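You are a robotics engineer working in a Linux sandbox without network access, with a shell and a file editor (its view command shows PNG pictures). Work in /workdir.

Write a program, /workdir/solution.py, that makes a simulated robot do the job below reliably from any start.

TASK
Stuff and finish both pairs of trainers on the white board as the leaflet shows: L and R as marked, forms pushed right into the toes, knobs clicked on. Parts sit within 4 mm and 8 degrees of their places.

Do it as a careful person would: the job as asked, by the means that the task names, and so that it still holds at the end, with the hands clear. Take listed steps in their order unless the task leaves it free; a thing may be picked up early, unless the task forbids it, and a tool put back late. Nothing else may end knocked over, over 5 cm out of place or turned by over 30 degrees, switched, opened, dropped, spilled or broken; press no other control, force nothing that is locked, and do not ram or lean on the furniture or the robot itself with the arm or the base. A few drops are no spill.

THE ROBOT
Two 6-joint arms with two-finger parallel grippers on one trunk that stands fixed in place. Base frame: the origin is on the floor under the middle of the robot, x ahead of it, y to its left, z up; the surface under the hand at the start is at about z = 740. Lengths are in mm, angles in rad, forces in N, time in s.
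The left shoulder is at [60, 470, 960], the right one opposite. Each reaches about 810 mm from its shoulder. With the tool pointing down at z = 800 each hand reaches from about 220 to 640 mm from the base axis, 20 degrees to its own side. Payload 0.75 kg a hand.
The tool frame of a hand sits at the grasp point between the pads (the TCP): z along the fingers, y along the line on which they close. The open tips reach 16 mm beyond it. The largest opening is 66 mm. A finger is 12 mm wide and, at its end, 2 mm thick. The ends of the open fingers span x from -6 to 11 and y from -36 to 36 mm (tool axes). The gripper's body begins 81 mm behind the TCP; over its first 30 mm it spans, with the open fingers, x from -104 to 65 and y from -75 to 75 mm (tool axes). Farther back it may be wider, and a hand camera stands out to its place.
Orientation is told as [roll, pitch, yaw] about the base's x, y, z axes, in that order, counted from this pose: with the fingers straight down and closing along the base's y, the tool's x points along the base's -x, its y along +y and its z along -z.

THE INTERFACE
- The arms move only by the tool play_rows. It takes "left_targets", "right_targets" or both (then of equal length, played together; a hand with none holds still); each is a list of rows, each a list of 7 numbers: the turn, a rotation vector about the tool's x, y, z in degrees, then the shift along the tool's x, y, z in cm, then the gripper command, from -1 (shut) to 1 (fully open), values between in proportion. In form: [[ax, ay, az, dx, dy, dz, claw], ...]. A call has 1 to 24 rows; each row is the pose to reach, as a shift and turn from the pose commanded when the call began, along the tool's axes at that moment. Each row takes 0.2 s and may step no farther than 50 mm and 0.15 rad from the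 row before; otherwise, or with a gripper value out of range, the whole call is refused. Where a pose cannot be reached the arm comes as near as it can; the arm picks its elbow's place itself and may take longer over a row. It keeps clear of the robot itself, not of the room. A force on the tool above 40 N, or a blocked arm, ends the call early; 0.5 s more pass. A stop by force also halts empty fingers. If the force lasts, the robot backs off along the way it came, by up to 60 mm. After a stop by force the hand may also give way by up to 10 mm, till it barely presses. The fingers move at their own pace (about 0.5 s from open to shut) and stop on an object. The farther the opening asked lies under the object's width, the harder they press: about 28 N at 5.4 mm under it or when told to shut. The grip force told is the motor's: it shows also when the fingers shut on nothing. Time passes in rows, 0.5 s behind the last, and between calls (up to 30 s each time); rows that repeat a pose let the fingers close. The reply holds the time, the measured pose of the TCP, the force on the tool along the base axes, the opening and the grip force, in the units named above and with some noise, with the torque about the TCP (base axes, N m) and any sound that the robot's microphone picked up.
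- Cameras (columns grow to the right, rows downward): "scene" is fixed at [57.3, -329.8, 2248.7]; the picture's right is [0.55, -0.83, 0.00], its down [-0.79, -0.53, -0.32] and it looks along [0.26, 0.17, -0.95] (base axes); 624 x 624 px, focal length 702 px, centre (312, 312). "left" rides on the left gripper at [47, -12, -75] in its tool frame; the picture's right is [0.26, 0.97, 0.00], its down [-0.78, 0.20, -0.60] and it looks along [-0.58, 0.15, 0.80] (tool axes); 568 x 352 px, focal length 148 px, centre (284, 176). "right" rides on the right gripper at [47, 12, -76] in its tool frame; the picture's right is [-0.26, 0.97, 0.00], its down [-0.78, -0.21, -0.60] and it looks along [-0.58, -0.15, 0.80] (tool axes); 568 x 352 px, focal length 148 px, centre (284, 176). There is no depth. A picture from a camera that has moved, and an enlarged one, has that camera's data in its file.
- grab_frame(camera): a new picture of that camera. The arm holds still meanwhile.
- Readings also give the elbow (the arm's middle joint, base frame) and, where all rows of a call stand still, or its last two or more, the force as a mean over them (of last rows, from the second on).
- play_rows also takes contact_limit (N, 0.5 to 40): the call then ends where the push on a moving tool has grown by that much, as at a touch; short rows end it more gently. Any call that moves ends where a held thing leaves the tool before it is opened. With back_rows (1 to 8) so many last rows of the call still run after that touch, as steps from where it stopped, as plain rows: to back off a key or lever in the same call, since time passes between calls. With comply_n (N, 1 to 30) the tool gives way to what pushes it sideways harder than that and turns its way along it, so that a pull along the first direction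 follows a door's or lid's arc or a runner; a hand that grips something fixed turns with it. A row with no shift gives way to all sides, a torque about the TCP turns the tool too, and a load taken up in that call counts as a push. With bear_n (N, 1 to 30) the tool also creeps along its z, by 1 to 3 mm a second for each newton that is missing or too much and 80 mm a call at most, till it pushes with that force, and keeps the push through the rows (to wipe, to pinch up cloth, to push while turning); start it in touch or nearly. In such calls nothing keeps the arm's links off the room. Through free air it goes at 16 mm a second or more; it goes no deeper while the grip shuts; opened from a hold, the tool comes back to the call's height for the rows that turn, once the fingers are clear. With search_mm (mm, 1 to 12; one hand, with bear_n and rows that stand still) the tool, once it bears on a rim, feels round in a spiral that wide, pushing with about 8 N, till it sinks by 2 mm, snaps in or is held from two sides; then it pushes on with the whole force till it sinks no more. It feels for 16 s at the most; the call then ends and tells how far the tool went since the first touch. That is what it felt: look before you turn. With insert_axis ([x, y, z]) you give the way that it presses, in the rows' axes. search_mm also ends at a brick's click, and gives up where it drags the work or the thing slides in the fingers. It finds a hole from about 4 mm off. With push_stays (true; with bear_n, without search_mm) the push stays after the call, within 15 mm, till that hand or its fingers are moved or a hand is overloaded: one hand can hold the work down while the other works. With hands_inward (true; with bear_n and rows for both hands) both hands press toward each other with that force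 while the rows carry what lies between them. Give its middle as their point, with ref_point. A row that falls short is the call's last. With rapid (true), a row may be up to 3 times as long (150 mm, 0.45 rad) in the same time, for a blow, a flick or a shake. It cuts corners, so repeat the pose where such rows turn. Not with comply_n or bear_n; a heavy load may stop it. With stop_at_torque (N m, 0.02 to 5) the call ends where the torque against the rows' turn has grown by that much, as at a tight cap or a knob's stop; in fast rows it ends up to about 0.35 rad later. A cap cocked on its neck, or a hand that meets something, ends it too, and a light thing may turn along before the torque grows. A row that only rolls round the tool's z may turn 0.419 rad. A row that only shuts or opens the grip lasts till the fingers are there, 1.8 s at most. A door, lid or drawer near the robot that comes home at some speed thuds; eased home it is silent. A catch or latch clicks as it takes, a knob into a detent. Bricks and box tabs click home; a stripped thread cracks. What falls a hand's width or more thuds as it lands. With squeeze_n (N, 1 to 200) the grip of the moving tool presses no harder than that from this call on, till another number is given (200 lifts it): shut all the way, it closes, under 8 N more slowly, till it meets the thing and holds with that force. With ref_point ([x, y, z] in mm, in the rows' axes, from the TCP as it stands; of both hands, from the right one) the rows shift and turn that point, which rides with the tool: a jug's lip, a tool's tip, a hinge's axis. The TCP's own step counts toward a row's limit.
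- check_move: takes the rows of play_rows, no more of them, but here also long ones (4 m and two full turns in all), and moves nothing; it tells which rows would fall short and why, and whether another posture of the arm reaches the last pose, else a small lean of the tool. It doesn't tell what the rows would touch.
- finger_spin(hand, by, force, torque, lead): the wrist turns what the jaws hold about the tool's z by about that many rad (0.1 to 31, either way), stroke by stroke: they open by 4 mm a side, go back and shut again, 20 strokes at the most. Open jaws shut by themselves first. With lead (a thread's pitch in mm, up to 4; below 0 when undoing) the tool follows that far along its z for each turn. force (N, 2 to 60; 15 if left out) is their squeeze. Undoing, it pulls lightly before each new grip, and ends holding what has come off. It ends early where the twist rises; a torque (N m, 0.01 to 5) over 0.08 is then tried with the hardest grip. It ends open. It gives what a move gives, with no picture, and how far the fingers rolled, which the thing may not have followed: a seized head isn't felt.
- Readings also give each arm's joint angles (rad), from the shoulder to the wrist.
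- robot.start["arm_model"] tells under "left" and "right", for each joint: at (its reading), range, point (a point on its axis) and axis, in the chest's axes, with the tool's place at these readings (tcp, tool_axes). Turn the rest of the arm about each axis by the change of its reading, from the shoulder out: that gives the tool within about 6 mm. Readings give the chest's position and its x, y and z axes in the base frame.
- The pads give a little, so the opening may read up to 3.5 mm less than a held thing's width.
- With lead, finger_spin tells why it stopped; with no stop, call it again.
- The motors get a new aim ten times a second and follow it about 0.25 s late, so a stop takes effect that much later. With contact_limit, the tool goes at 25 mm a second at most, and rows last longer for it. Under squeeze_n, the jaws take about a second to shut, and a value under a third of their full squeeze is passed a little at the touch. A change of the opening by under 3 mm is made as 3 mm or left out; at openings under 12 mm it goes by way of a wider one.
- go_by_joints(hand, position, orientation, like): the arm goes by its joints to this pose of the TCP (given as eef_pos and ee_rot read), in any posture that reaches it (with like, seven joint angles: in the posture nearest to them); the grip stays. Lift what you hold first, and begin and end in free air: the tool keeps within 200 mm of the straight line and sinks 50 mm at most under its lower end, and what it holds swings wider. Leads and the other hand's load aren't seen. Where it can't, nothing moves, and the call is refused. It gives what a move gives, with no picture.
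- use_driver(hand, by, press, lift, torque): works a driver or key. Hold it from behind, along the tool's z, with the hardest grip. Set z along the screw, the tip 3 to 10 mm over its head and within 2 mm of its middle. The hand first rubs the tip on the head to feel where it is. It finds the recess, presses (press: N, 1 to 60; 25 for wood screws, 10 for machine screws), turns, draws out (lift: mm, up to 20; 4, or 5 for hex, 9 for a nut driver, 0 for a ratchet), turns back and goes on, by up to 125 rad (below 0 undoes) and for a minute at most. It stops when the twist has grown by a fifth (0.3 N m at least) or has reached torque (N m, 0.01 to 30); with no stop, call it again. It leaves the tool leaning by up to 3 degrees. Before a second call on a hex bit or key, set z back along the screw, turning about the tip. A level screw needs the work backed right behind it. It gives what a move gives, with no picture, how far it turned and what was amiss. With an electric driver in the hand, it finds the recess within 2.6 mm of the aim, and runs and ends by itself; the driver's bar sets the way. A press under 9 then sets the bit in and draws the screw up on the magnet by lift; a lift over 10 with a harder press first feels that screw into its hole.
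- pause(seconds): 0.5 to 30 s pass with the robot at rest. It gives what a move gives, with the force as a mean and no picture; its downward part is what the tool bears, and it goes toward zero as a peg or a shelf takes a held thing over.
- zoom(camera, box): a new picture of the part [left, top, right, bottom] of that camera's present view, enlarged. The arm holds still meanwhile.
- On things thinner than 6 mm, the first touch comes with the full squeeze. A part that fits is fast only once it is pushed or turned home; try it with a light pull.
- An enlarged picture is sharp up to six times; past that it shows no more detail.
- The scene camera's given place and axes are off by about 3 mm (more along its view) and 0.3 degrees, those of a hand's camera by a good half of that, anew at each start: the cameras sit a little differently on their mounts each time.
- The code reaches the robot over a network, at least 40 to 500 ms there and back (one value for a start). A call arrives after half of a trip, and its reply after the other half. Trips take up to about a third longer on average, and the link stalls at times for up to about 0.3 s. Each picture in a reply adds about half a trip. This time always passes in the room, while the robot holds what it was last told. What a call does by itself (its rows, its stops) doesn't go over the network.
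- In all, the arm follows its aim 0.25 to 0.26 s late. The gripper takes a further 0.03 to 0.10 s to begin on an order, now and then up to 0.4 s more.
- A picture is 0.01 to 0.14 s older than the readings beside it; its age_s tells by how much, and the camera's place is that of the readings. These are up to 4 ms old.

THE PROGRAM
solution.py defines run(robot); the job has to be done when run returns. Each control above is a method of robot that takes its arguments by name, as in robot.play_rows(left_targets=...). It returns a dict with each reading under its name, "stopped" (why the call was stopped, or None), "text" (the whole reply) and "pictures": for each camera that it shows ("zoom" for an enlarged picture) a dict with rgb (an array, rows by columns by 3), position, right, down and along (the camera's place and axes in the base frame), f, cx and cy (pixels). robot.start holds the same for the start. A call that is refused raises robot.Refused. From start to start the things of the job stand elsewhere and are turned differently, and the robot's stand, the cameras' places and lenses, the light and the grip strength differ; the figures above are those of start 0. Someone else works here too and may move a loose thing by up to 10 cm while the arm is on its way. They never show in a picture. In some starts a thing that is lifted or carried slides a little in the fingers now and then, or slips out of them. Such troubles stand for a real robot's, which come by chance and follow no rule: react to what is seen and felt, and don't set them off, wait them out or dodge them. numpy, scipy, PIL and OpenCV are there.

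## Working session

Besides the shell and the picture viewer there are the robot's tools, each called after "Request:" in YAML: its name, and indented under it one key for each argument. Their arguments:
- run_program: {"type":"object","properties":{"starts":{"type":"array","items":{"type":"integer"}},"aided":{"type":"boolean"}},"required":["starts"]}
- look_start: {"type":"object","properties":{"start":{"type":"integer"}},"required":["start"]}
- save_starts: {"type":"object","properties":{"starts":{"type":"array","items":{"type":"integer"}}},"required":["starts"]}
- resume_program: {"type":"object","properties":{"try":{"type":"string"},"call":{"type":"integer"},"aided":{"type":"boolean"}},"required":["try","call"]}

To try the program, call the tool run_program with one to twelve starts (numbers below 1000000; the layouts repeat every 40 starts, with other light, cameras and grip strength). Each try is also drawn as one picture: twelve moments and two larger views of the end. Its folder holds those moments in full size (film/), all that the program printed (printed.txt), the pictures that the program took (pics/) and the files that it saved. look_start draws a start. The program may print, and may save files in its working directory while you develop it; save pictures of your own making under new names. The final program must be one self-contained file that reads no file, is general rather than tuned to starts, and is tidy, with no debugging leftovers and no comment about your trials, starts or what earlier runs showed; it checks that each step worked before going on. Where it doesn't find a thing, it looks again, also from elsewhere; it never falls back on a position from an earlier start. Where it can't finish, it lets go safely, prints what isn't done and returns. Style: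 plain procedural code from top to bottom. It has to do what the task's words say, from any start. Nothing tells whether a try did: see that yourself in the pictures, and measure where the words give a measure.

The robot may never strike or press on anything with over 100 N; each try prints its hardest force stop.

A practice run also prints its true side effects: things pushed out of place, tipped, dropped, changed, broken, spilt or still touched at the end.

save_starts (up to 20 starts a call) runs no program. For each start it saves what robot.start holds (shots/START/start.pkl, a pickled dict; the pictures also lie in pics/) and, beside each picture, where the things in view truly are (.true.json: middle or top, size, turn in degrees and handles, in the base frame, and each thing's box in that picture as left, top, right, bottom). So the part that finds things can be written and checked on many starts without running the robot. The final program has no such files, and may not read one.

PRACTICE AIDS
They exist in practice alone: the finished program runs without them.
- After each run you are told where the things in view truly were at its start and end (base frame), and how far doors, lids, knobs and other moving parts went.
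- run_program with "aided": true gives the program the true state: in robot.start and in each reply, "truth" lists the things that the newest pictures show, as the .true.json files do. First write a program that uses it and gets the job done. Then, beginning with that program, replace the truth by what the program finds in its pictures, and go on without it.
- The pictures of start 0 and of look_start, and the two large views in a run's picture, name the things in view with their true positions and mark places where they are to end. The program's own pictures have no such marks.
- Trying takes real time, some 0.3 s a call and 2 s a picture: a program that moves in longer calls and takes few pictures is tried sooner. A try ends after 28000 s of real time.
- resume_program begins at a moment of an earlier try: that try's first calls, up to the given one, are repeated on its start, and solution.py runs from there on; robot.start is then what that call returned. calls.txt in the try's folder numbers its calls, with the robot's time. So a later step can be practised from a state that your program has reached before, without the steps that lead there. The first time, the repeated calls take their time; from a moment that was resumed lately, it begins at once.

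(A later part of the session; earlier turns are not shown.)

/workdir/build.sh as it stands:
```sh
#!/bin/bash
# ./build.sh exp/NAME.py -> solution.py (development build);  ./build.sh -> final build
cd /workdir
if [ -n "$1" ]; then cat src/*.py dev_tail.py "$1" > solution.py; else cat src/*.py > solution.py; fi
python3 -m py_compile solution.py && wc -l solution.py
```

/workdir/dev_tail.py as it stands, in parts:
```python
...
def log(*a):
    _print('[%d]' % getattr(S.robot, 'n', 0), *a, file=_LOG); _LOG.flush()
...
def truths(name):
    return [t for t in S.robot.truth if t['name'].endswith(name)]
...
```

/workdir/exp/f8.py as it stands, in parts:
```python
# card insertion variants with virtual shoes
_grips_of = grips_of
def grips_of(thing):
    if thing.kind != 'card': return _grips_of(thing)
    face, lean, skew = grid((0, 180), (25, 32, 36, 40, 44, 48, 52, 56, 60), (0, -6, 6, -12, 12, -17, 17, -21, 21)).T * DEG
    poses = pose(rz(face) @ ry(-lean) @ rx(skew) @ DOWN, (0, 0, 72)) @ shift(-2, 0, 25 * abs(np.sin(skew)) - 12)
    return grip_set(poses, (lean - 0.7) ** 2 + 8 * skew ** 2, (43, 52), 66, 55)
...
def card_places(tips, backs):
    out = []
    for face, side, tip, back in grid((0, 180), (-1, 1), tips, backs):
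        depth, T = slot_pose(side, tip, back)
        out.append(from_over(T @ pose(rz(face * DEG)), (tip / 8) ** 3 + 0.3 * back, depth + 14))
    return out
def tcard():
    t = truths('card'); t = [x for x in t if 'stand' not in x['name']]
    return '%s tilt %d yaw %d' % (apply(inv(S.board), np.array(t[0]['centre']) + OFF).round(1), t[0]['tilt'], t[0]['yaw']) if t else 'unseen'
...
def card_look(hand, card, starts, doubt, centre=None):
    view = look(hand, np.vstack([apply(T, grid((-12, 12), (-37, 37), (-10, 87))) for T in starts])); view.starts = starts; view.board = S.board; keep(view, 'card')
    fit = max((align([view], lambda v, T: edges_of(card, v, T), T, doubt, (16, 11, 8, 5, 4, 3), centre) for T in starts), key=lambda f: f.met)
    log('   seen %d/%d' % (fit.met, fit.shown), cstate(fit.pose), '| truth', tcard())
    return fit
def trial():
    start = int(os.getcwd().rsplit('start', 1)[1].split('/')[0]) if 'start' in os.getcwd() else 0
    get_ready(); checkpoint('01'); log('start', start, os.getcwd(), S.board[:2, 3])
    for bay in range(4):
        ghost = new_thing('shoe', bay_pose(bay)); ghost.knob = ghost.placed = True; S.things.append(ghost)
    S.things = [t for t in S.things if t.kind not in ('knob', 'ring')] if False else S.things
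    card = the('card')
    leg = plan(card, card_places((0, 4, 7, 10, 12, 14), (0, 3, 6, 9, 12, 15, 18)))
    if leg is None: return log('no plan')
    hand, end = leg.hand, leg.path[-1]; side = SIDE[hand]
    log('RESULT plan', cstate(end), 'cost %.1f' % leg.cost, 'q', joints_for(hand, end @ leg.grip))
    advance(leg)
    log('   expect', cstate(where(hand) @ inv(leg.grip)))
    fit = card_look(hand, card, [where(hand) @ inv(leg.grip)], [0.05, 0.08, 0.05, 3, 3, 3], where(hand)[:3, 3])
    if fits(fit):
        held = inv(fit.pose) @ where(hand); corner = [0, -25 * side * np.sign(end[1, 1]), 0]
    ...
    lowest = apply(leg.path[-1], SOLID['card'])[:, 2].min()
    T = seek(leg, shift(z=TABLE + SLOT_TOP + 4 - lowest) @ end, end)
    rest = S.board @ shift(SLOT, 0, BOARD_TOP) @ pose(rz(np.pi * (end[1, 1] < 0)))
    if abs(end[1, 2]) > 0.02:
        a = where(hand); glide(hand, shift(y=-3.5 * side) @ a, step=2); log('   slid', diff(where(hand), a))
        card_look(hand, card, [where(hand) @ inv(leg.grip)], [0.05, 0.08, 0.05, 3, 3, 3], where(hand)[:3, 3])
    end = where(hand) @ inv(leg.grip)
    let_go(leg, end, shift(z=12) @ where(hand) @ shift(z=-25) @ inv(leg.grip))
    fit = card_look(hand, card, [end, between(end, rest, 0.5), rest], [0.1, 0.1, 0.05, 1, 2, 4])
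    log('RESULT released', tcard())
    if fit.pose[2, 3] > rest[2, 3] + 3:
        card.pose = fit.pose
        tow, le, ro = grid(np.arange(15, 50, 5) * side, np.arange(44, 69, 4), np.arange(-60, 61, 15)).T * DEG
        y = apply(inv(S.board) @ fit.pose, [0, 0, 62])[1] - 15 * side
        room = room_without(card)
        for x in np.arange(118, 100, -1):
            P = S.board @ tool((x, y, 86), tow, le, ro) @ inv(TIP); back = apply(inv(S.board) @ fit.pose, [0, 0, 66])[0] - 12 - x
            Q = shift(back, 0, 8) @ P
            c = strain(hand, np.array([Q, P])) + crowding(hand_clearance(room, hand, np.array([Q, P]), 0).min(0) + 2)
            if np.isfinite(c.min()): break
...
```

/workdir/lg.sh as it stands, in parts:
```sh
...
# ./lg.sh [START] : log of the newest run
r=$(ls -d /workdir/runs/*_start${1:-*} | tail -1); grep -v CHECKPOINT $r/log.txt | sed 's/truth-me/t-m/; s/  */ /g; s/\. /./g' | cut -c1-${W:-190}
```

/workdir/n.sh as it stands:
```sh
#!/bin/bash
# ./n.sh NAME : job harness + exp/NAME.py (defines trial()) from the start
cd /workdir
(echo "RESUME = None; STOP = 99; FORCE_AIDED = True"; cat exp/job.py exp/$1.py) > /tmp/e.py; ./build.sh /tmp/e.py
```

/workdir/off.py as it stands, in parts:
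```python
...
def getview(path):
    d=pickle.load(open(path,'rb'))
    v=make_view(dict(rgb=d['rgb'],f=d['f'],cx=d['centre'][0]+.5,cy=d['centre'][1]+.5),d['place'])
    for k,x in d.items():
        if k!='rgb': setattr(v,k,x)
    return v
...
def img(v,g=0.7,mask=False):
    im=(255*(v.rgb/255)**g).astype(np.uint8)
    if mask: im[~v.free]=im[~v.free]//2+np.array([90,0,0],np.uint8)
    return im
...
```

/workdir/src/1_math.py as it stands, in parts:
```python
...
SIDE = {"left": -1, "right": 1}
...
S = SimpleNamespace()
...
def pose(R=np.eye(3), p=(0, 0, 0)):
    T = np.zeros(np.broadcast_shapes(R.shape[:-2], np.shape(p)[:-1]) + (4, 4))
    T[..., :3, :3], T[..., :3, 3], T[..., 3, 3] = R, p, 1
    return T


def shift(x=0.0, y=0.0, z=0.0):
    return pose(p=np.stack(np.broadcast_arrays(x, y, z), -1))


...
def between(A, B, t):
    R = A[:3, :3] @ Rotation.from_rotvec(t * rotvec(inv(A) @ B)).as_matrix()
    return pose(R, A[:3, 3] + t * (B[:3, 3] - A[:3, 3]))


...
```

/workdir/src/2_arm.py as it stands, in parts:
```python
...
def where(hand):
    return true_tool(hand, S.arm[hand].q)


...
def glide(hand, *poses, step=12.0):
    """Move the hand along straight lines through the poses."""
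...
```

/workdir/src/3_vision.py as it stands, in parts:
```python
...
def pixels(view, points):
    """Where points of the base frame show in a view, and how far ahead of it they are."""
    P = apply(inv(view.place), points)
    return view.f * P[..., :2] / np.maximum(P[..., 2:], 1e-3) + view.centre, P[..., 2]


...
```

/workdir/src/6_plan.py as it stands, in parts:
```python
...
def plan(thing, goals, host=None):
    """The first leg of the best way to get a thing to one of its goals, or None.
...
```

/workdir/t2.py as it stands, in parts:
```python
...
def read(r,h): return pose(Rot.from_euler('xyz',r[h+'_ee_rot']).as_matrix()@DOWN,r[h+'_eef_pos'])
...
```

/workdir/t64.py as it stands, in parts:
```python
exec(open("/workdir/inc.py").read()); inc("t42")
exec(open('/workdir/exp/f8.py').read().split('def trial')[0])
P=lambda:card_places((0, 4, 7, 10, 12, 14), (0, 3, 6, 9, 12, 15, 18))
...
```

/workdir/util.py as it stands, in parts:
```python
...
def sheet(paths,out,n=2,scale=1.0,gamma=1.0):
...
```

```bash
cd /workdir; ls runs/057_start10 | grep -v "^v0\|^v1\|^ck" ; ls runs/057_start10 | grep -i "card\|table"; grep -i "card" runs/057_start10/log.txt | grep -v survey | sed 's/  */ /g' | cut -c1-170 | head -12; cat sh.py; grep -il "stand" runs/*/*.txt | head
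```

```text
calls.txt
film
film.png
log.txt
pics
printed.txt
solution.py
v0044_table.pkl
v0386_table.pkl
v0500_table.pkl
v0528_table.pkl
v0888_table.pkl
v0893_sight_card.pkl
v0914_sight_card.pkl
v0922_table.pkl
v1001_table.pkl
v1079_table.pkl
[879] STEP 36 slot_card () cpu 46
[879] Trouble: the card is not to be seen
[889] leg card cost 3.0 [('l', 63, '(119.0 0.0 19.0 @180.0)')]
[893] sight card True 26/42 (-173.0 -158.9 5.0 @83.0) moved [ 0.4 -0.4] truth-me [ 1.1 4.3 -0.5] yaw -0.0 tilt 5/0
[914] sight card False 14/43 (119.0 0.0 16.0 @180.0) moved [0. 0.] truth-me [ 5.1 1.4 -9.5] yaw 1.0 tilt 47/0
[914] Trouble: the card is not where it was
[993] Trouble: the card is not to be seen
[1071] Trouble: the card is not to be seen
[1149] Trouble: the card is not to be seen
[1149] FAILED at 36 the card in its slot
[1151] END yellow lot card (124.1 1.4 16.0 @-179.0) 47
"python3 sh.py cols scale RUN/vNNNN ... : sheet of kept views"
exec(open('/workdir/off.py').read())
ims=[]
for a in sys.argv[3:]:
  for p in sorted(glob.glob(f'/workdir/runs/{a}*.pkl')):
    v=getview(p); im=img(v,.6,mask='-m' in a)
    if im.shape[0]>400: im=cv2.resize(im,(568,568),interpolation=cv2.INTER_AREA)[108:460]
    ims.append(cv2.putText(im.copy(),p.split('/')[-2][4:]+' '+p.split('/')[-1][1:-4],(4,16),0,.55,(255,255,0),1))
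util.sheet(ims,'/workdir/w/a.png',int(sys.argv[1]),float(sys.argv[2]))
runs/056_start18/log.txt
runs/056_start3/log.txt
runs/056_start6/log.txt
runs/057_start10/log.txt
runs/057_start15/log.txt
runs/057_start16/log.txt
runs/057_start6/log.txt
```

```bash
cd /workdir; cat > t65.py <<'E'
exec(open('/workdir/off.py').read())
ims=[]
for n in ('0044','0500','0528','0888','1001'):
    v=getview('/workdir/runs/057_start10/v%s_table.pkl'%n)
    uv=pixels(v,np.array([482.9-170,119-158,760]))[0].astype(int)
    im=np.clip(v.rgb[uv[1]-60:uv[1]+60,uv[0]-60:uv[0]+60],0,255).astype(np.uint8)
    ims.append(cv2.resize(im,(360,360),interpolation=cv2.INTER_CUBIC))
v=getview('/workdir/runs/057_start10/v0893_sight_card.pkl'); ims.append(cv2.resize(img(v,.6),(360,223)))
ims[-1]=np.vstack([ims[-1],np.zeros((137,360,3),np.uint8)])
util.sheet(ims,'/workdir/w/a.png',3,1.0)
E
python3 t65.py
```

```text
(no output)
```

View /workdir/w/a.png

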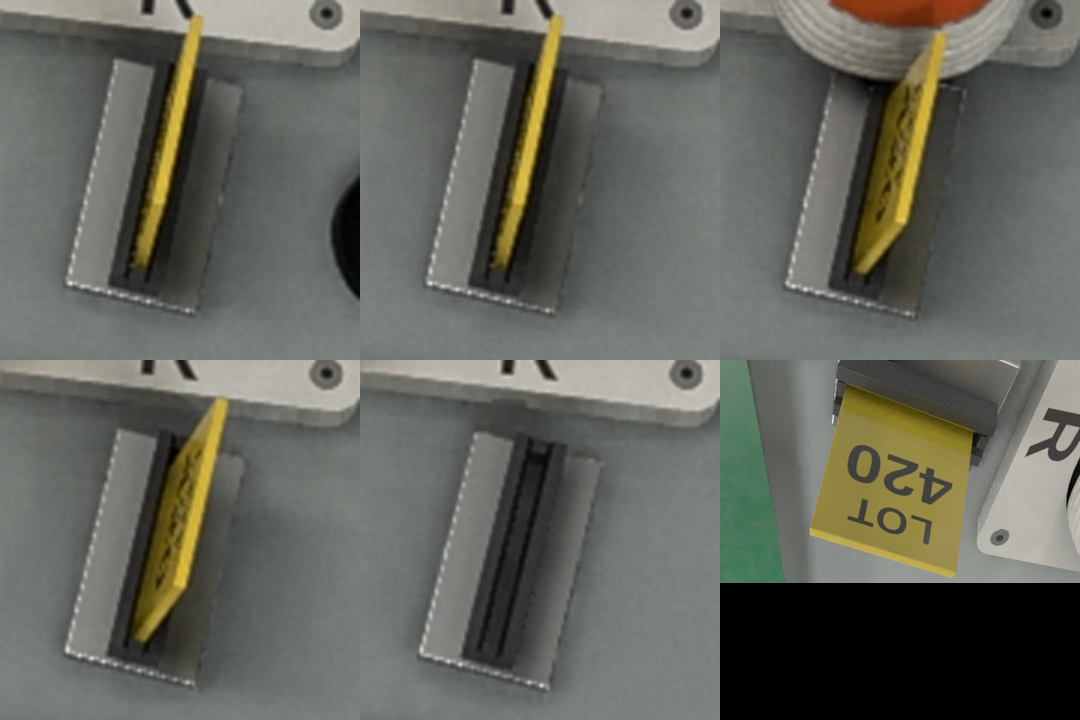

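```bash
cd /workdir; python3 - <<'E'
s=open('exp/f8.py').read()
s=s.replace("(0, -6, 6, -12, 12, -17, 17, -21, 21)).T","SKEWS).T").replace("_grips_of = grips_of","_grips_of = grips_of; SKEWS = (0, -6, 6, -12, 12, -17, 17, -21, 21)")
a=s.index("    leg = plan(card, card_places((0, 4")
head,body=s[:a],s[a:]
head+="""    V = [(12, 6), (10, 10), (10, 15), (12, 15), (7, 18), (14, 10), (4, 18), (12, 18), (7, 12), (12, 10), (10, 3)]
    for i in range(1 if S.board[0, 3] > 560 else 5):
        tip, back = V[(start + 3 * i) % len(V)] if S.board[0, 3] < 560 else {3: (12, 6), 43: (10, 10), 83: (7, 15), 18: (10, 6), 58: (7, 10)}[start]
        try:
            if not one(card, tip, back): break
        except Trouble as e:
            log('RESULT trouble', e); break
def one(card, tip, back):
    global SKEWS
    for SKEWS in ((-17, 17, -21, 21), (0, -6, 6, -12, 12)):
        places = card_places([tip], [back]); legs = []
        for side in (-1, 1):
            leg = plan(card, [p for p in places if p.path[-1][1, 2] * side < 0])
            legs += [leg] if leg is not None and SIDE[leg.hand] == side else []
        if legs: break
    leg = min(legs, key=lambda l: l.cost) if legs else None
"""
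body=body.split('\n',1)[1]
body=body.replace("    if fit.pose[2, 3] > rest[2, 3] + 3:","    if truths('card') and truths('card')[0]['centre'][2] > 795:")
body=body.replace("        card_look(hand, card, [end, between(end, rest, 0.5), rest], [0.1, 0.1, 0.05, 1, 2, 4])\n        log('RESULT pushed', tcard())","        card_look(hand, card, [end, between(end, rest, 0.5), rest], [0.1, 0.1, 0.05, 1, 2, 4])\n        log('RESULT pushed', tcard())\n    card.pose = rest; glide(hand, shift(-20, 0, 60) @ where(hand))\n    return truths('card') and 792 <= truths('card')[0]['centre'][2] <= 795 and truths('card')[0]['tilt'] < 8")
open('exp/f8.py','w').write(head+body)
E
sed -i 's/^def trial():/def trial():\n    global sight/' exp/f8.py; sed -i '/^    global sight$/d' exp/f8.py; ./n.sh f8; grep -n "getcwd" runs/057_start3/log.txt | head -1; head -c 600 runs/057_start3/printed.txt
```

```text
2086 solution.py
Trouble: no grip and no way are free
Trouble: no grip and no way are free
Trouble: no grip and no way are free
Trouble: no grip and no way are free
Trouble: no grip and no way are free
FAILED at 21 a form in the toe of the orange R trainer
```

Request:
run_program:
  starts: [3,43,83,18,58,0,1,4,8,9,2,7]
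  aided: true

```text
start 3: the program ran to its end; ended at 112 s after 68 calls; force stops 0; side effects: none; picture: runs/061_start3/film.png
truly, at the start (base frame, mm): small black trainer middle [591.0, -303.0, 787.0], turned -63.0 degrees; small shoe form middle [494.0, 424.0, 756.0], turned 129.0 degrees; small black trainer middle [725.0, 436.0, 787.0], turned 48.0 degrees; small shoe form middle [472.0, 287.0, 756.0], turned -153.0 degrees; small orange trainer middle [657.0, 233.0, 787.0], turned 79.0 degrees; small shoe form middle [407.0, -296.0, 756.0], turned 19.0 degrees; small orange trainer middle [675.0, -515.0, 787.0], turned 101.0 degrees; small shoe form middle [410.0, -450.0, 756.0], turned 4.0 degrees; black size ring middle [423.0, -135.0, 747.0], turned -43.0 degrees; orange size ring middle [386.0, -80.0, 747.0], turned -86.0 degrees; yellow lot card middle [413.0, -195.0, 782.0], turned -5.0 degrees; lacing knob middle [422.0, 150.0, 746.0], turned -76.0 degrees; lacing knob middle [440.0, 64.0, 746.0], turned -53.0 degrees; lacing knob middle [379.0, 20.0, 746.0], turned 79.0 degrees; lacing knob middle [431.0, -21.0, 746.0], turned -30.0 degrees; small black left trainer tongue middle [592.0, -302.0, 805.0], turned to 0.0 degrees (shut -40.0, open 75.0)
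truly, at the end (base frame, mm): small black trainer middle [591.0, -303.0, 787.0], turned -63.0 degrees; small shoe form middle [494.0, 424.0, 756.0], turned 129.0 degrees; small black trainer middle [725.0, 436.0, 787.0], turned 48.0 degrees; small shoe form middle [472.0, 287.0, 756.0], turned -153.0 degrees; small orange trainer middle [657.0, 233.0, 787.0], turned 79.0 degrees; small shoe form middle [407.0, -296.0, 756.0], turned 19.0 degrees; small orange trainer middle [675.0, -515.0, 787.0], turned 101.0 degrees; small shoe form middle [410.0, -450.0, 756.0], turned 4.0 degrees; black size ring middle [423.0, -135.0, 747.0], turned -43.0 degrees; orange size ring middle [386.0, -80.0, 747.0], turned -86.0 degrees; yellow lot card middle [706.0, -36.0, 793.0], turned 90.0 degrees; lacing knob middle [422.0, 150.0, 746.0], turned -76.0 degrees; lacing knob middle [440.0, 64.0, 746.0], turned -53.0 degrees; lacing knob middle [379.0, 20.0, 746.0], turned 79.0 degrees; lacing knob middle [431.0, -21.0, 746.0], turned -30.0 degrees; leaflet middle [875.0, -67.0, 873.0], turned -94.0 degrees
truly, parts that move: small black left trainer tongue turns from -40 (shut) to 75 (open) degrees: 0 at the start, 0 to 0 on the way, 0 at the end; small orange left trainer tongue turns from -40 (shut) to 75 (open) degrees: 0 at the start, 0 to 0 on the way, 0 at the end

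start 43: the program ran to its end; ended at 115 s after 69 calls; force stops 0; side effects: none; picture: runs/061_start43/film.png
truly, at the start (base frame, mm): small black trainer middle [591.0, -303.0, 787.0], turned -63.0 degrees; small shoe form middle [494.0, 424.0, 756.0], turned 129.0 degrees; small black trainer middle [725.0, 436.0, 787.0], turned 48.0 degrees; small shoe form middle [472.0, 287.0, 756.0], turned -153.0 degrees; small orange trainer middle [657.0, 233.0, 787.0], turned 79.0 degrees; small shoe form middle [407.0, -296.0, 756.0], turned 19.0 degrees; small orange trainer middle [675.0, -515.0, 787.0], turned 101.0 degrees; small shoe form middle [410.0, -450.0, 756.0], turned 4.0 degrees; black size ring middle [423.0, -135.0, 747.0], turned -43.0 degrees; orange size ring middle [386.0, -80.0, 747.0], turned -86.0 degrees; yellow lot card middle [413.0, -195.0, 782.0], turned -5.0 degrees; lacing knob middle [422.0, 150.0, 746.0], turned -76.0 degrees; lacing knob middle [440.0, 64.0, 746.0], turned -53.0 degrees; lacing knob middle [379.0, 20.0, 746.0], turned 79.0 degrees; lacing knob middle [431.0, -21.0, 746.0], turned -30.0 degrees; card stand middle [413.0, -195.0, 749.0], turned -5.0 degrees
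truly, at the end (base frame, mm): small black trainer middle [591.0, -303.0, 787.0], turned -63.0 degrees; small shoe form middle [494.0, 424.0, 756.0], turned 129.0 degrees; small black trainer middle [725.0, 436.0, 787.0], turned 48.0 degrees; small shoe form middle [472.0, 287.0, 756.0], turned -153.0 degrees; small orange trainer middle [657.0, 233.0, 787.0], turned 79.0 degrees; small shoe form middle [407.0, -296.0, 756.0], turned 19.0 degrees; small orange trainer middle [675.0, -515.0, 787.0], turned 101.0 degrees; small shoe form middle [410.0, -450.0, 756.0], turned 4.0 degrees; black size ring middle [423.0, -135.0, 747.0], turned -43.0 degrees; orange size ring middle [386.0, -80.0, 747.0], turned -86.0 degrees; yellow lot card middle [706.0, -35.0, 793.0], turned 90.0 degrees; lacing knob middle [422.0, 150.0, 746.0], turned -76.0 degrees; lacing knob middle [440.0, 64.0, 746.0], turned -53.0 degrees; lacing knob middle [379.0, 20.0, 746.0], turned 79.0 degrees; lacing knob middle [431.0, -21.0, 746.0], turned -30.0 degrees; leaflet middle [875.0, -67.0, 873.0], turned -94.0 degrees
truly, parts that move: small orange left trainer tongue turns from -40 (shut) to 75 (open) degrees: 0 at the start, 0 to 0 on the way, 0 at the end; small black left trainer tongue turns from -40 (shut) to 75 (open) degrees: 0 at the start, 0 to 0 on the way, 0 at the end

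start 83: the program ran to its end; ended at 144 s after 84 calls; force stops 0; side effects: none; picture: runs/061_start83/film.png
truly, at the start (base frame, mm): small black trainer middle [591.0, -303.0, 787.0], turned -63.0 degrees; small shoe form middle [494.0, 424.0, 756.0], turned 129.0 degrees; small black trainer middle [725.0, 436.0, 787.0], turned 48.0 degrees; small shoe form middle [472.0, 287.0, 756.0], turned -153.0 degrees; small orange trainer middle [657.0, 233.0, 787.0], turned 79.0 degrees; small shoe form middle [407.0, -296.0, 756.0], turned 19.0 degrees; small orange trainer middle [675.0, -515.0, 787.0], turned 101.0 degrees; small shoe form middle [410.0, -450.0, 756.0], turned 4.0 degrees; black size ring middle [423.0, -134.0, 747.0], turned -43.0 degrees; orange size ring middle [386.0, -80.0, 747.0], turned -86.0 degrees; yellow lot card middle [413.0, -195.0, 782.0], turned -5.0 degrees; lacing knob middle [422.0, 150.0, 746.0], turned -76.0 degrees; lacing knob middle [440.0, 64.0, 746.0], turned -53.0 degrees; lacing knob middle [379.0, 20.0, 746.0], turned 79.0 degrees; lacing knob middle [431.0, -21.0, 746.0], turned -29.0 degrees; card stand middle [413.0, -195.0, 749.0], turned -5.0 degrees
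truly, at the end (base frame, mm): small black trainer middle [591.0, -303.0, 787.0], turned -63.0 degrees; small shoe form middle [494.0, 424.0, 756.0], turned 129.0 degrees; small black trainer middle [725.0, 436.0, 787.0], turned 48.0 degrees; small shoe form middle [472.0, 287.0, 756.0], turned -153.0 degrees; small orange trainer middle [657.0, 233.0, 787.0], turned 79.0 degrees; small shoe form middle [407.0, -296.0, 756.0], turned 19.0 degrees; small orange trainer middle [675.0, -515.0, 787.0], turned 101.0 degrees; small shoe form middle [410.0, -450.0, 756.0], turned 4.0 degrees; black size ring middle [423.0, -134.0, 747.0], turned -43.0 degrees; orange size ring middle [386.0, -80.0, 747.0], turned -86.0 degrees; yellow lot card middle [706.0, -36.0, 793.0], turned 90.0 degrees; lacing knob middle [422.0, 150.0, 746.0], turned -76.0 degrees; lacing knob middle [440.0, 64.0, 746.0], turned -53.0 degrees; lacing knob middle [379.0, 20.0, 746.0], turned 79.0 degrees; lacing knob middle [431.0, -21.0, 746.0], turned -29.0 degrees; leaflet middle [875.0, -67.0, 873.0], turned -94.0 degrees
truly, parts that move: small orange left trainer tongue turns from -40 (shut) to 75 (open) degrees: 0 at the start, 0 to 0 on the way, 0 at the end; small black left trainer tongue turns from -40 (shut) to 75 (open) degrees: 0 at the start, 0 to 0 on the way, 0 at the end

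start 18: the program ran to its end; ended at 114 s after 64 calls; force stops 1, the hardest at 40 N; side effects: kids card is still touched; picture: runs/061_start18/film.png
truly, at the start (base frame, mm): small black trainer middle [605.0, -330.0, 787.0], turned -85.0 degrees; small shoe form middle [409.0, 402.0, 756.0], turned -6.0 degrees; small black trainer middle [617.0, 422.0, 787.0], turned 173.0 degrees; small shoe form middle [423.0, 249.0, 756.0], turned 176.0 degrees; small orange trainer middle [587.0, 236.0, 787.0], turned -97.0 degrees; small shoe form middle [409.0, -315.0, 756.0], turned 0.0 degrees; small orange trainer middle [602.0, -488.0, 787.0], turned 73.0 degrees; small shoe form middle [406.0, -453.0, 756.0], turned 49.0 degrees; black size ring middle [378.0, -123.0, 747.0], turned -177.0 degrees; orange size ring middle [434.0, -84.0, 747.0], turned -72.0 degrees; yellow lot card middle [426.0, -186.0, 782.0], turned -3.0 degrees; lacing knob middle [424.0, 149.0, 746.0], turned -121.0 degrees; lacing knob middle [442.0, 39.0, 746.0], turned -110.0 degrees; lacing knob middle [382.0, 77.0, 746.0], turned 136.0 degrees; lacing knob middle [388.0, 16.0, 746.0], turned -34.0 degrees; small orange left trainer tongue middle [589.0, 236.0, 805.0], turned to 0.0 degrees (shut -40.0, open 75.0)
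truly, at the end (base frame, mm): small black trainer middle [605.0, -330.0, 787.0], turned -85.0 degrees; small shoe form middle [409.0, 402.0, 756.0], turned -6.0 degrees; small black trainer middle [617.0, 422.0, 787.0], turned 173.0 degrees; small shoe form middle [423.0, 249.0, 756.0], turned 176.0 degrees; small orange trainer middle [587.0, 236.0, 787.0], turned -97.0 degrees; small shoe form middle [409.0, -315.0, 756.0], turned 0.0 degrees; small orange trainer middle [602.0, -488.0, 787.0], turned 73.0 degrees; small shoe form middle [406.0, -453.0, 756.0], turned 49.0 degrees; black size ring middle [378.0, -123.0, 747.0], turned -177.0 degrees; orange size ring middle [434.0, -84.0, 747.0], turned -72.0 degrees; yellow lot card middle [703.0, -42.0, 804.0], turned 88.0 degrees; lacing knob middle [424.0, 149.0, 746.0], turned -121.0 degrees; lacing knob middle [442.0, 39.0, 746.0], turned -110.0 degrees; lacing knob middle [382.0, 77.0, 746.0], turned 136.0 degrees; lacing knob middle [388.0, 16.0, 746.0], turned -34.0 degrees; leaflet middle [857.0, -12.0, 873.0], turned -92.0 degrees
truly, parts that move: small orange left trainer tongue turns from -40 (shut) to 75 (open) degrees: 0 at the start, 0 to 0 on the way, 0 at the end; small black left trainer tongue turns from -40 (shut) to 75 (open) degrees: 0 at the start, 0 to 0 on the way, 0 at the end

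start 58: the program ran to its end; ended at 105 s after 62 calls; force stops 0; side effects: kids card is still touched; picture: runs/061_start58/film.png
truly, at the start (base frame, mm): small black trainer middle [605.0, -330.0, 787.0], turned -85.0 degrees; small shoe form middle [409.0, 402.0, 756.0], turned -6.0 degrees; small black trainer middle [617.0, 422.0, 787.0], turned 173.0 degrees; small shoe form middle [423.0, 249.0, 756.0], turned 176.0 degrees; small orange trainer middle [587.0, 236.0, 787.0], turned -97.0 degrees; small shoe form middle [409.0, -315.0, 756.0], turned 0.0 degrees; small orange trainer middle [602.0, -488.0, 787.0], turned 73.0 degrees; small shoe form middle [406.0, -453.0, 756.0], turned 49.0 degrees; black size ring middle [378.0, -123.0, 747.0], turned -177.0 degrees; orange size ring middle [434.0, -84.0, 747.0], turned -72.0 degrees; yellow lot card middle [426.0, -186.0, 782.0], turned -3.0 degrees; lacing knob middle [424.0, 149.0, 746.0], turned -121.0 degrees; lacing knob middle [442.0, 39.0, 746.0], turned -110.0 degrees; lacing knob middle [382.0, 77.0, 746.0], turned 136.0 degrees; lacing knob middle [388.0, 16.0, 746.0], turned -34.0 degrees; small black left trainer tongue middle [608.0, -329.0, 805.0], turned to 0.0 degrees (shut -40.0, open 75.0)
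truly, at the end (base frame, mm): small black trainer middle [605.0, -330.0, 787.0], turned -85.0 degrees; small shoe form middle [409.0, 402.0, 756.0], turned -6.0 degrees; small black trainer middle [617.0, 422.0, 787.0], turned 173.0 degrees; small shoe form middle [423.0, 249.0, 756.0], turned 176.0 degrees; small orange trainer middle [587.0, 236.0, 787.0], turned -97.0 degrees; small shoe form middle [409.0, -315.0, 756.0], turned 0.0 degrees; small orange trainer middle [602.0, -488.0, 787.0], turned 73.0 degrees; small shoe form middle [406.0, -453.0, 756.0], turned 49.0 degrees; black size ring middle [378.0, -123.0, 747.0], turned -177.0 degrees; orange size ring middle [434.0, -84.0, 747.0], turned -72.0 degrees; yellow lot card middle [702.0, -40.0, 817.0], turned 82.0 degrees; lacing knob middle [424.0, 149.0, 746.0], turned -121.0 degrees; lacing knob middle [442.0, 39.0, 746.0], turned -110.0 degrees; lacing knob middle [382.0, 77.0, 746.0], turned 136.0 degrees; lacing knob middle [388.0, 16.0, 746.0], turned -34.0 degrees; leaflet middle [857.0, -12.0, 873.0], turned -92.0 degrees
truly, parts that move: small black left trainer tongue turns from -40 (shut) to 75 (open) degrees: 0 at the start, 0 to 0 on the way, 0 at the end; small orange left trainer tongue turns from -40 (shut) to 75 (open) degrees: 0 at the start, 0 to 0 on the way, 0 at the end

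start 0: the program ran to its end; ended at 238 s after 185 calls; force stops 0; side effects: none; picture: runs/061_start0/film.png
truly, at the start (base frame, mm): small black trainer middle [519.0, -297.0, 787.0], turned -91.0 degrees; small shoe form middle [325.0, 401.0, 756.0], turned 115.0 degrees; small black trainer middle [537.0, 396.0, 787.0], turned -108.0 degrees; small shoe form middle [346.0, 266.0, 756.0], turned -178.0 degrees; small orange trainer middle [518.0, 232.0, 787.0], turned -83.0 degrees; small shoe form middle [343.0, -305.0, 756.0], turned -3.0 degrees; small orange trainer middle [615.0, -448.0, 787.0], turned 75.0 degrees; small shoe form middle [412.0, -503.0, 756.0], turned -51.0 degrees; black size ring middle [330.0, -93.0, 747.0], turned 17.0 degrees; orange size ring middle [291.0, -39.0, 747.0], turned -9.0 degrees; yellow lot card middle [306.0, -212.0, 782.0], turned -7.0 degrees; lacing knob middle [340.0, 165.0, 746.0], turned -17.0 degrees; lacing knob middle [315.0, 103.0, 746.0], turned -178.0 degrees; lacing knob middle [274.0, 27.0, 746.0], turned -160.0 degrees; lacing knob middle [344.0, -41.0, 746.0], turned 88.0 degrees; small orange left trainer tongue middle [520.0, 233.0, 805.0], turned to 0.0 degrees (shut -40.0, open 75.0)
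truly, at the end (base frame, mm): small black trainer middle [519.0, -297.0, 787.0], turned -91.0 degrees; small shoe form middle [325.0, 401.0, 756.0], turned 115.0 degrees; small black trainer middle [537.0, 396.0, 787.0], turned -108.0 degrees; small shoe form middle [346.0, 266.0, 756.0], turned -178.0 degrees; small orange trainer middle [518.0, 232.0, 787.0], turned -83.0 degrees; small shoe form middle [343.0, -305.0, 756.0], turned -3.0 degrees; small orange trainer middle [615.0, -448.0, 787.0], turned 75.0 degrees; small shoe form middle [412.0, -503.0, 756.0], turned -51.0 degrees; black size ring middle [330.0, -93.0, 747.0], turned 17.0 degrees; orange size ring middle [291.0, -39.0, 747.0], turned -9.0 degrees; yellow lot card middle [608.0, -36.0, 794.0], turned -90.0 degrees; lacing knob middle [340.0, 165.0, 746.0], turned -17.0 degrees; lacing knob middle [315.0, 103.0, 746.0], turned -178.0 degrees; lacing knob middle [274.0, 27.0, 746.0], turned -160.0 degrees; lacing knob middle [344.0, -41.0, 746.0], turned 88.0 degrees; leaflet middle [774.0, -42.0, 873.0], turned -86.0 degrees
truly, parts that move: small orange left trainer tongue turns from -40 (shut) to 75 (open) degrees: 0 at the start, 0 to 0 on the way, 0 at the end; small black left trainer tongue turns from -40 (shut) to 75 (open) degrees: 0 at the start, 0 to 0 on the way, 0 at the end

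start 1: the program ran to its end; ended at 214 s after 140 calls; force stops 0; side effects: kids card is still touched; picture: runs/061_start1/film.png
truly, at the start (base frame, mm): small black trainer middle [491.0, -329.0, 787.0], turned -92.0 degrees; small shoe form middle [285.0, 421.0, 756.0], turned -172.0 degrees; small black trainer middle [460.0, 386.0, 787.0], turned -85.0 degrees; small shoe form middle [289.0, 219.0, 756.0], turned 11.0 degrees; small orange trainer middle [469.0, 241.0, 787.0], turned -85.0 degrees; small shoe form middle [315.0, -292.0, 756.0], turned 7.0 degrees; small orange trainer middle [576.0, -501.0, 787.0], turned 61.0 degrees; small shoe form middle [293.0, -433.0, 756.0], turned 121.0 degrees; black size ring middle [229.0, -149.0, 747.0], turned -90.0 degrees; orange size ring middle [225.0, -286.0, 747.0], turned 106.0 degrees; yellow lot card middle [268.0, -203.0, 782.0], turned 0.0 degrees; lacing knob middle [258.0, 135.0, 746.0], turned -90.0 degrees; lacing knob middle [244.0, 63.0, 746.0], turned 14.0 degrees; lacing knob middle [271.0, -43.0, 746.0], turned 27.0 degrees; lacing knob middle [235.0, -103.0, 746.0], turned 8.0 degrees; card stand middle [268.0, -203.0, 749.0], turned 0.0 degrees
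truly, at the end (base frame, mm): small black trainer middle [491.0, -329.0, 787.0], turned -92.0 degrees; small shoe form middle [285.0, 421.0, 756.0], turned -172.0 degrees; small black trainer middle [460.0, 386.0, 787.0], turned -85.0 degrees; small shoe form middle [289.0, 219.0, 756.0], turned 11.0 degrees; small orange trainer middle [469.0, 241.0, 787.0], turned -85.0 degrees; small shoe form middle [315.0, -292.0, 756.0], turned 7.0 degrees; small orange trainer middle [576.0, -501.0, 787.0], turned 61.0 degrees; small shoe form middle [293.0, -433.0, 756.0], turned 121.0 degrees; black size ring middle [229.0, -149.0, 747.0], turned -90.0 degrees; orange size ring middle [225.0, -286.0, 747.0], turned 106.0 degrees; yellow lot card middle [555.0, -33.0, 794.0], turned -89.0 degrees; lacing knob middle [258.0, 135.0, 746.0], turned -90.0 degrees; lacing knob middle [244.0, 63.0, 746.0], turned 14.0 degrees; lacing knob middle [271.0, -43.0, 746.0], turned 27.0 degrees; lacing knob middle [235.0, -103.0, 746.0], turned 8.0 degrees; leaflet middle [722.0, 37.0, 873.0], turned -87.0 degrees
truly, parts that move: small black left trainer tongue turns from -40 (shut) to 75 (open) degrees: 0 at the start, 0 to 0 on the way, 0 at the end; small orange left trainer tongue turns from -40 (shut) to 75 (open) degrees: 0 at the start, 0 to 0 on the way, 0 at the end; small black right trainer tongue turns from -40 (shut) to 75 (open) degrees: 0 at the start, 0 to 0 on the way, 0 at the end

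start 4: the program ran to its end; ended at 204 s after 118 calls; force stops 1, the hardest at 40 N; side effects: kids card is still touched; picture: runs/061_start4/film.png
truly, at the start (base frame, mm): small black trainer middle [555.0, -238.0, 787.0], turned -92.0 degrees; small shoe form middle [279.0, 430.0, 756.0], turned 134.0 degrees; small black trainer middle [517.0, 418.0, 787.0], turned -78.0 degrees; small shoe form middle [322.0, 282.0, 756.0], turned 176.0 degrees; small orange trainer middle [518.0, 279.0, 787.0], turned -86.0 degrees; small shoe form middle [348.0, -262.0, 756.0], turned 30.0 degrees; small orange trainer middle [535.0, -459.0, 787.0], turned -37.0 degrees; small shoe form middle [346.0, -470.0, 756.0], turned 162.0 degrees; black size ring middle [324.0, -105.0, 747.0], turned 1.0 degrees; orange size ring middle [315.0, -33.0, 747.0], turned 50.0 degrees; yellow lot card middle [312.0, -163.0, 782.0], turned -5.0 degrees; lacing knob middle [339.0, 122.0, 746.0], turned -93.0 degrees; lacing knob middle [312.0, 194.0, 746.0], turned 67.0 degrees; lacing knob middle [335.0, 60.0, 746.0], turned 130.0 degrees; lacing knob middle [283.0, 55.0, 746.0], turned -167.0 degrees; card stand middle [312.0, -163.0, 749.0], turned -5.0 degrees
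truly, at the end (base frame, mm): small black trainer middle [555.0, -238.0, 787.0], turned -92.0 degrees; small shoe form middle [279.0, 430.0, 756.0], turned 134.0 degrees; small black trainer middle [517.0, 418.0, 787.0], turned -78.0 degrees; small shoe form middle [322.0, 282.0, 756.0], turned 176.0 degrees; small orange trainer middle [518.0, 279.0, 787.0], turned -86.0 degrees; small shoe form middle [348.0, -262.0, 756.0], turned 30.0 degrees; small orange trainer middle [535.0, -459.0, 787.0], turned -37.0 degrees; small shoe form middle [346.0, -470.0, 756.0], turned 162.0 degrees; black size ring middle [324.0, -105.0, 747.0], turned 1.0 degrees; orange size ring middle [315.0, -33.0, 747.0], turned 50.0 degrees; yellow lot card middle [606.0, 16.0, 798.0], turned -89.0 degrees; lacing knob middle [339.0, 122.0, 746.0], turned -93.0 degrees; lacing knob middle [312.0, 194.0, 746.0], turned 67.0 degrees; lacing knob middle [335.0, 60.0, 746.0], turned 130.0 degrees; lacing knob middle [283.0, 55.0, 746.0], turned -167.0 degrees; leaflet middle [769.0, 42.0, 873.0], turned -96.0 degrees
truly, parts that move: small orange left trainer tongue turns from -40 (shut) to 75 (open) degrees: 0 at the start, 0 to 0 on the way, 0 at the end; small black left trainer tongue turns from -40 (shut) to 75 (open) degrees: 0 at the start, 0 to 0 on the way, 0 at the end

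start 8: the program ran to its end; ended at 162 s after 99 calls; force stops 0; side effects: none; picture: runs/061_start8/film.png
truly, at the start (base frame, mm): small black trainer middle [527.0, -297.0, 787.0], turned -93.0 degrees; small shoe form middle [325.0, 417.0, 756.0], turned -136.0 degrees; small black trainer middle [523.0, 445.0, 787.0], turned -93.0 degrees; small shoe form middle [314.0, 283.0, 756.0], turned 167.0 degrees; small orange trainer middle [498.0, 274.0, 787.0], turned -81.0 degrees; small shoe form middle [344.0, -252.0, 756.0], turned 8.0 degrees; small orange trainer middle [565.0, -475.0, 787.0], turned 131.0 degrees; small shoe form middle [337.0, -443.0, 756.0], turned 0.0 degrees; black size ring middle [271.0, 72.0, 747.0], turned 27.0 degrees; orange size ring middle [262.0, -80.0, 747.0], turned -49.0 degrees; yellow lot card middle [300.0, -155.0, 782.0], turned 7.0 degrees; lacing knob middle [290.0, 196.0, 746.0], turned -88.0 degrees; lacing knob middle [290.0, 143.0, 746.0], turned -67.0 degrees; lacing knob middle [332.0, 74.0, 746.0], turned -53.0 degrees; lacing knob middle [332.0, -83.0, 746.0], turned -74.0 degrees; small black left trainer tongue middle [529.0, -297.0, 805.0], turned to 0.0 degrees (shut -40.0, open 75.0)
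truly, at the end (base frame, mm): small black trainer middle [527.0, -297.0, 787.0], turned -93.0 degrees; small shoe form middle [325.0, 417.0, 756.0], turned -136.0 degrees; small black trainer middle [523.0, 445.0, 787.0], turned -93.0 degrees; small shoe form middle [314.0, 283.0, 756.0], turned 167.0 degrees; small orange trainer middle [498.0, 274.0, 787.0], turned -81.0 degrees; small shoe form middle [344.0, -252.0, 756.0], turned 8.0 degrees; small orange trainer middle [565.0, -475.0, 787.0], turned 131.0 degrees; small shoe form middle [337.0, -443.0, 756.0], turned 0.0 degrees; black size ring middle [271.0, 72.0, 747.0], turned 27.0 degrees; orange size ring middle [262.0, -80.0, 747.0], turned -49.0 degrees; yellow lot card middle [603.0, 15.0, 793.0], turned -90.0 degrees; lacing knob middle [290.0, 196.0, 746.0], turned -88.0 degrees; lacing knob middle [290.0, 143.0, 746.0], turned -67.0 degrees; lacing knob middle [332.0, 74.0, 746.0], turned -53.0 degrees; lacing knob middle [332.0, -83.0, 746.0], turned -74.0 degrees; leaflet middle [831.0, 20.0, 873.0], turned -90.0 degrees
truly, parts that move: small black left trainer tongue turns from -40 (shut) to 75 (open) degrees: 0 at the start, 0 to 0 on the way, 0 at the end; small orange left trainer tongue turns from -40 (shut) to 75 (open) degrees: 0 at the start, 0 to 0 on the way, 0 at the end

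start 9: the program ran to its end; ended at 113 s after 76 calls; force stops 0; side effects: none; picture: runs/061_start9/film.png
truly, at the start (base frame, mm): small black trainer middle [491.0, -357.0, 787.0], turned 80.0 degrees; small shoe form middle [369.0, 351.0, 756.0], turned 157.0 degrees; small black trainer middle [560.0, 343.0, 787.0], turned 108.0 degrees; small shoe form middle [338.0, 193.0, 756.0], turned -168.0 degrees; small orange trainer middle [534.0, 177.0, 787.0], turned -98.0 degrees; small shoe form middle [314.0, -373.0, 756.0], turned 5.0 degrees; small orange trainer middle [489.0, -556.0, 787.0], turned 180.0 degrees; small shoe form middle [349.0, -532.0, 756.0], turned 82.0 degrees; black size ring middle [339.0, -186.0, 747.0], turned -42.0 degrees; orange size ring middle [283.0, -181.0, 747.0], turned -95.0 degrees; yellow lot card middle [298.0, -252.0, 782.0], turned 0.0 degrees; lacing knob middle [322.0, 91.0, 746.0], turned 58.0 degrees; lacing knob middle [286.0, 38.0, 746.0], turned 100.0 degrees; lacing knob middle [344.0, 7.0, 746.0], turned -3.0 degrees; lacing knob middle [336.0, -72.0, 746.0], turned -59.0 degrees; small black left trainer tongue middle [489.0, -357.0, 805.0], turned to 0.0 degrees (shut -40.0, open 75.0)
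truly, at the end (base frame, mm): small black trainer middle [491.0, -357.0, 787.0], turned 80.0 degrees; small shoe form middle [369.0, 351.0, 756.0], turned 157.0 degrees; small black trainer middle [560.0, 343.0, 787.0], turned 108.0 degrees; small shoe form middle [338.0, 193.0, 756.0], turned -168.0 degrees; small orange trainer middle [534.0, 177.0, 787.0], turned -98.0 degrees; small shoe form middle [314.0, -373.0, 756.0], turned 5.0 degrees; small orange trainer middle [489.0, -556.0, 787.0], turned 180.0 degrees; small shoe form middle [349.0, -532.0, 756.0], turned 82.0 degrees; black size ring middle [339.0, -186.0, 747.0], turned -42.0 degrees; orange size ring middle [283.0, -181.0, 747.0], turned -95.0 degrees; yellow lot card middle [603.0, -84.0, 793.0], turned -90.0 degrees; lacing knob middle [322.0, 91.0, 746.0], turned 58.0 degrees; lacing knob middle [286.0, 38.0, 746.0], turned 100.0 degrees; lacing knob middle [344.0, 7.0, 746.0], turned -3.0 degrees; lacing knob middle [336.0, -72.0, 746.0], turned -59.0 degrees; leaflet middle [772.0, -187.0, 873.0], turned -80.0 degrees
truly, parts that move: small black left trainer tongue turns from -40 (shut) to 75 (open) degrees: 0 at the start, 0 to 0 on the way, 0 at the end; small orange right trainer tongue turns from -40 (shut) to 75 (open) degrees: 0 at the start, 0 to 0 on the way, 0 at the end; small orange left trainer tongue turns from -40 (shut) to 75 (open) degrees: 0 at the start, 0 to 0 on the way, 0 at the end

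start 2: the program ran to its end; ended at 88 s after 55 calls; force stops 0; side effects: kids card is still touched; picture: runs/061_start2/film.png
truly, at the start (base frame, mm): small black trainer middle [509.0, -208.0, 787.0], turned -92.0 degrees; small shoe form middle [492.0, 503.0, 756.0], turned 122.0 degrees; small black trainer middle [622.0, 539.0, 787.0], turned -8.0 degrees; small shoe form middle [324.0, 370.0, 756.0], turned 177.0 degrees; small orange trainer middle [488.0, 319.0, 787.0], turned -90.0 degrees; small shoe form middle [337.0, -174.0, 756.0], turned 6.0 degrees; small orange trainer middle [562.0, -351.0, 787.0], turned -102.0 degrees; small shoe form middle [347.0, -405.0, 756.0], turned 152.0 degrees; black size ring middle [359.0, -266.0, 747.0], turned -38.0 degrees; orange size ring middle [313.0, -316.0, 747.0], turned 179.0 degrees; yellow lot card middle [323.0, -18.0, 782.0], turned 14.0 degrees; lacing knob middle [334.0, 132.0, 746.0], turned -63.0 degrees; lacing knob middle [318.0, 261.0, 746.0], turned -125.0 degrees; lacing knob middle [282.0, 179.0, 746.0], turned -114.0 degrees; lacing knob middle [276.0, 72.0, 746.0], turned -84.0 degrees; small black left trainer tongue middle [511.0, -208.0, 805.0], turned to 0.0 degrees (shut -40.0, open 75.0)
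truly, at the end (base frame, mm): small black trainer middle [509.0, -208.0, 787.0], turned -92.0 degrees; small shoe form middle [492.0, 503.0, 756.0], turned 122.0 degrees; small black trainer middle [622.0, 539.0, 787.0], turned -8.0 degrees; small shoe form middle [324.0, 370.0, 756.0], turned 177.0 degrees; small orange trainer middle [488.0, 319.0, 787.0], turned -90.0 degrees; small shoe form middle [337.0, -174.0, 756.0], turned 6.0 degrees; small orange trainer middle [562.0, -351.0, 787.0], turned -102.0 degrees; small shoe form middle [347.0, -405.0, 756.0], turned 152.0 degrees; black size ring middle [359.0, -266.0, 747.0], turned -38.0 degrees; orange size ring middle [313.0, -316.0, 747.0], turned 179.0 degrees; yellow lot card middle [325.0, -17.0, 783.0], turned 14.0 degrees; lacing knob middle [334.0, 132.0, 746.0], turned -63.0 degrees; lacing knob middle [318.0, 261.0, 746.0], turned -125.0 degrees; lacing knob middle [282.0, 179.0, 746.0], turned -114.0 degrees; lacing knob middle [276.0, 72.0, 746.0], turned -84.0 degrees; card stand middle [324.0, -18.0, 749.0], turned 14.0 degrees
truly, parts that move: small black left trainer tongue turns from -40 (shut) to 75 (open) degrees: 0 at the start, 0 to 0 on the way, 0 at the end; small orange left trainer tongue turns from -40 (shut) to 75 (open) degrees: 0 at the start, 0 to 0 on the way, 0 at the end

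start 7: the program ran to its end; ended at 101 s after 55 calls; force stops 0; side effects: none; picture: runs/061_start7/film.png
truly, at the start (base frame, mm): small black trainer middle [478.0, -195.0, 787.0], turned -99.0 degrees; small shoe form middle [348.0, 574.0, 756.0], turned 51.0 degrees; small black trainer middle [584.0, 555.0, 787.0], turned 65.0 degrees; small shoe form middle [321.0, 329.0, 756.0], turned -10.0 degrees; small orange trainer middle [561.0, 364.0, 787.0], turned -117.0 degrees; small shoe form middle [294.0, -253.0, 756.0], turned 20.0 degrees; small orange trainer middle [673.0, -348.0, 787.0], turned -79.0 degrees; small shoe form middle [366.0, -401.0, 756.0], turned 96.0 degrees; black size ring middle [336.0, -19.0, 747.0], turned -1.0 degrees; orange size ring middle [287.0, 23.0, 747.0], turned 170.0 degrees; yellow lot card middle [300.0, -92.0, 782.0], turned 7.0 degrees; lacing knob middle [392.0, 290.0, 746.0], turned -94.0 degrees; lacing knob middle [343.0, 160.0, 746.0], turned 144.0 degrees; lacing knob middle [284.0, 146.0, 746.0], turned 138.0 degrees; lacing knob middle [345.0, 107.0, 746.0], turned -162.0 degrees; small black left trainer tongue middle [480.0, -195.0, 805.0], turned to 0.0 degrees (shut -40.0, open 75.0)
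truly, at the end (base frame, mm): small black trainer middle [478.0, -195.0, 787.0], turned -99.0 degrees; small shoe form middle [348.0, 574.0, 756.0], turned 51.0 degrees; small black trainer middle [584.0, 555.0, 787.0], turned 65.0 degrees; small shoe form middle [321.0, 329.0, 756.0], turned -10.0 degrees; small orange trainer middle [561.0, 364.0, 787.0], turned -117.0 degrees; small shoe form middle [294.0, -253.0, 756.0], turned 20.0 degrees; small orange trainer middle [673.0, -348.0, 787.0], turned -79.0 degrees; small shoe form middle [366.0, -401.0, 756.0], turned 96.0 degrees; black size ring middle [336.0, -19.0, 747.0], turned -1.0 degrees; orange size ring middle [287.0, 23.0, 747.0], turned 170.0 degrees; yellow lot card middle [300.0, -92.0, 782.0], turned 7.0 degrees; lacing knob middle [392.0, 290.0, 746.0], turned -94.0 degrees; lacing knob middle [343.0, 160.0, 746.0], turned 144.0 degrees; lacing knob middle [284.0, 146.0, 746.0], turned 138.0 degrees; lacing knob middle [345.0, 107.0, 746.0], turned -162.0 degrees; card stand middle [300.0, -92.0, 749.0], turned 7.0 degrees
truly, parts that move: small black left trainer tongue turns from -40 (shut) to 75 (open) degrees: 0 at the start, 0 to 0 on the way, 0 at the end; small orange left trainer tongue turns from -40 (shut) to 75 (open) degrees: 0 at the start, 0 to 0 on the way, 0 at the end
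```

```bash
cd /workdir; for s in 3 43 83 18 58 0 1 4 8 9 2 7; do echo "== $s"; grep -E "RESULT|no plan|Traceback|Error" runs/061_start$s/log.txt | sed 's/RESULT//; s/  */ /g; s/cost.*//' | cut -c1-110; done
```

```text
== 3
[46] plan [115.5 -7.8 65.5] tip -11.9 back 6.0 yaw -1.3 
[67] released [118.9 -2. 53. ] tilt 0 yaw 90
== 43
[46] plan [113.2 -6.3 63.7] tip -9.8 back 10.0 yaw -1.8 
[68] released [119. -1.3 53. ] tilt 0 yaw 90
== 83
[54] plan [110.1 -4.1 64. ] tip -6.8 back 15.0 yaw -1.9 
[83] released [119.7 -0.1 53. ] tilt 0 yaw 90
== 18
[46] plan [115.5 -6.4 64.1] tip -9.9 back 6.0 yaw -1.0 
[64] trouble the right arm was stopped: stopped in row 3 (right hand): the force on the tool passed its limit 
== 58
[46] plan [113.2 -4.2 62.7] tip -6.9 back 10.0 yaw -1.2 
[62] trouble a pose is out of the right arm's reach
== 0
[46] plan [115.5 -7.8 65.5] tip -11.9 back 6.0 yaw -1.3 
[68] released [119.1 -0.6 53. ] tilt 0 yaw -90
[69] plan [110.1 -7.6 65.6] tip -11.6 back 15.0 yaw -3.2 
[95] released [120.1 0.4 54. ] tilt 2 yaw -90
[96] plan [108.3 -2. 63. ] tip -3.8 back 18.0 yaw -1.3 
[122] released [119.1 0.4 53. ] tilt 0 yaw -90
[123] plan [113.1 -7.7 65.1] tip -11.8 back 10.0 yaw -2.1 
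[148] released [119.1 -0.6 53. ] tilt 0 yaw -89
[149] plan [113.2 -6.3 63.7] tip -9.8 back 10.0 yaw -1.8 
[176] released [109.1 -7.5 63. ] tilt 17 yaw -88
[184] pushed [121.1 -1.6 54. ] tilt 2 yaw -90
== 1
[46] plan [113.2 -6.3 63.7] tip -9.8 back 10.0 yaw -1.8 
[70] released [117.3 0.7 54. ] tilt 4 yaw -90
[71] plan [108.3 -4. 64.1] tip -6.7 back 18.0 yaw -2.3 
[95] released [105.3 -4.3 62. ] tilt 23 yaw -88
[103] pushed [122.3 -0.2 53. ] tilt 5 yaw -90
[104] plan [108.3 -7.5 65.7] tip -11.4 back 18.0 yaw -3.9 
[128] released [116.3 1.7 53. ] tilt 5 yaw -90
[129] plan [117.2 -6.4 64.2] tip -10.0 back 3.0 yaw -0.5 
[140] trouble the card is not held
== 4
[42] plan [108.3 -4. 64.1] tip -6.7 back 18.0 yaw -2.3 
[62] released [106.9 -9. 64. ] tilt 20 yaw -87
[70] pushed [118.9 -1. 53. ] tilt 0 yaw -90
[71] plan [108.3 7.5 65.7] tip 11.4 back 18.0 yaw 3.9 
[98] released [107.9 8. 64. ] tilt 20 yaw -93
[106] pushed [121.9 -1. 53. ] tilt 4 yaw -90
[107] plan [117.2 6.4 64.2] tip 10.0 back 3.0 yaw 0.5 
[118] trouble the left arm was stopped: stopped in row 5 (left hand): the force on the tool passed its limit a
== 8
[44] plan [111.9 -4.2 63.5] tip -6.8 back 12.0 yaw -1.5 
[67] released [117. -1.1 54. ] tilt 3 yaw -90
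[68] plan [115.5 7.8 65.5] tip 11.9 back 6.0 yaw 1.3 
[95] released [116. -0.1 53. ] tilt 5 yaw -90
[96] plan [110.1 7.6 65.6] tip 11.6 back 15.0 yaw 3.2 
[99] trouble the card is not where it was
== 9
[44] plan [113.1 -7.7 65.1] tip -11.8 back 10.0 yaw -2.1 
[68] released [115.8 0.6 53. ] tilt 5 yaw -90
[69] plan [113.2 -6.3 63.7] tip -9.8 back 10.0 yaw -1.8 
[76] trouble something keeps the hand from the card
== 2
[49] plan [110.1 6.2 65. ] tip 9.7 back 15.0 yaw 2.7 
[55] trouble the card is not held
== 7
[45] plan [108.3 7.5 65.7] tip 11.4 back 18.0 yaw 3.9 
[55] trouble something keeps the hand from the card
```

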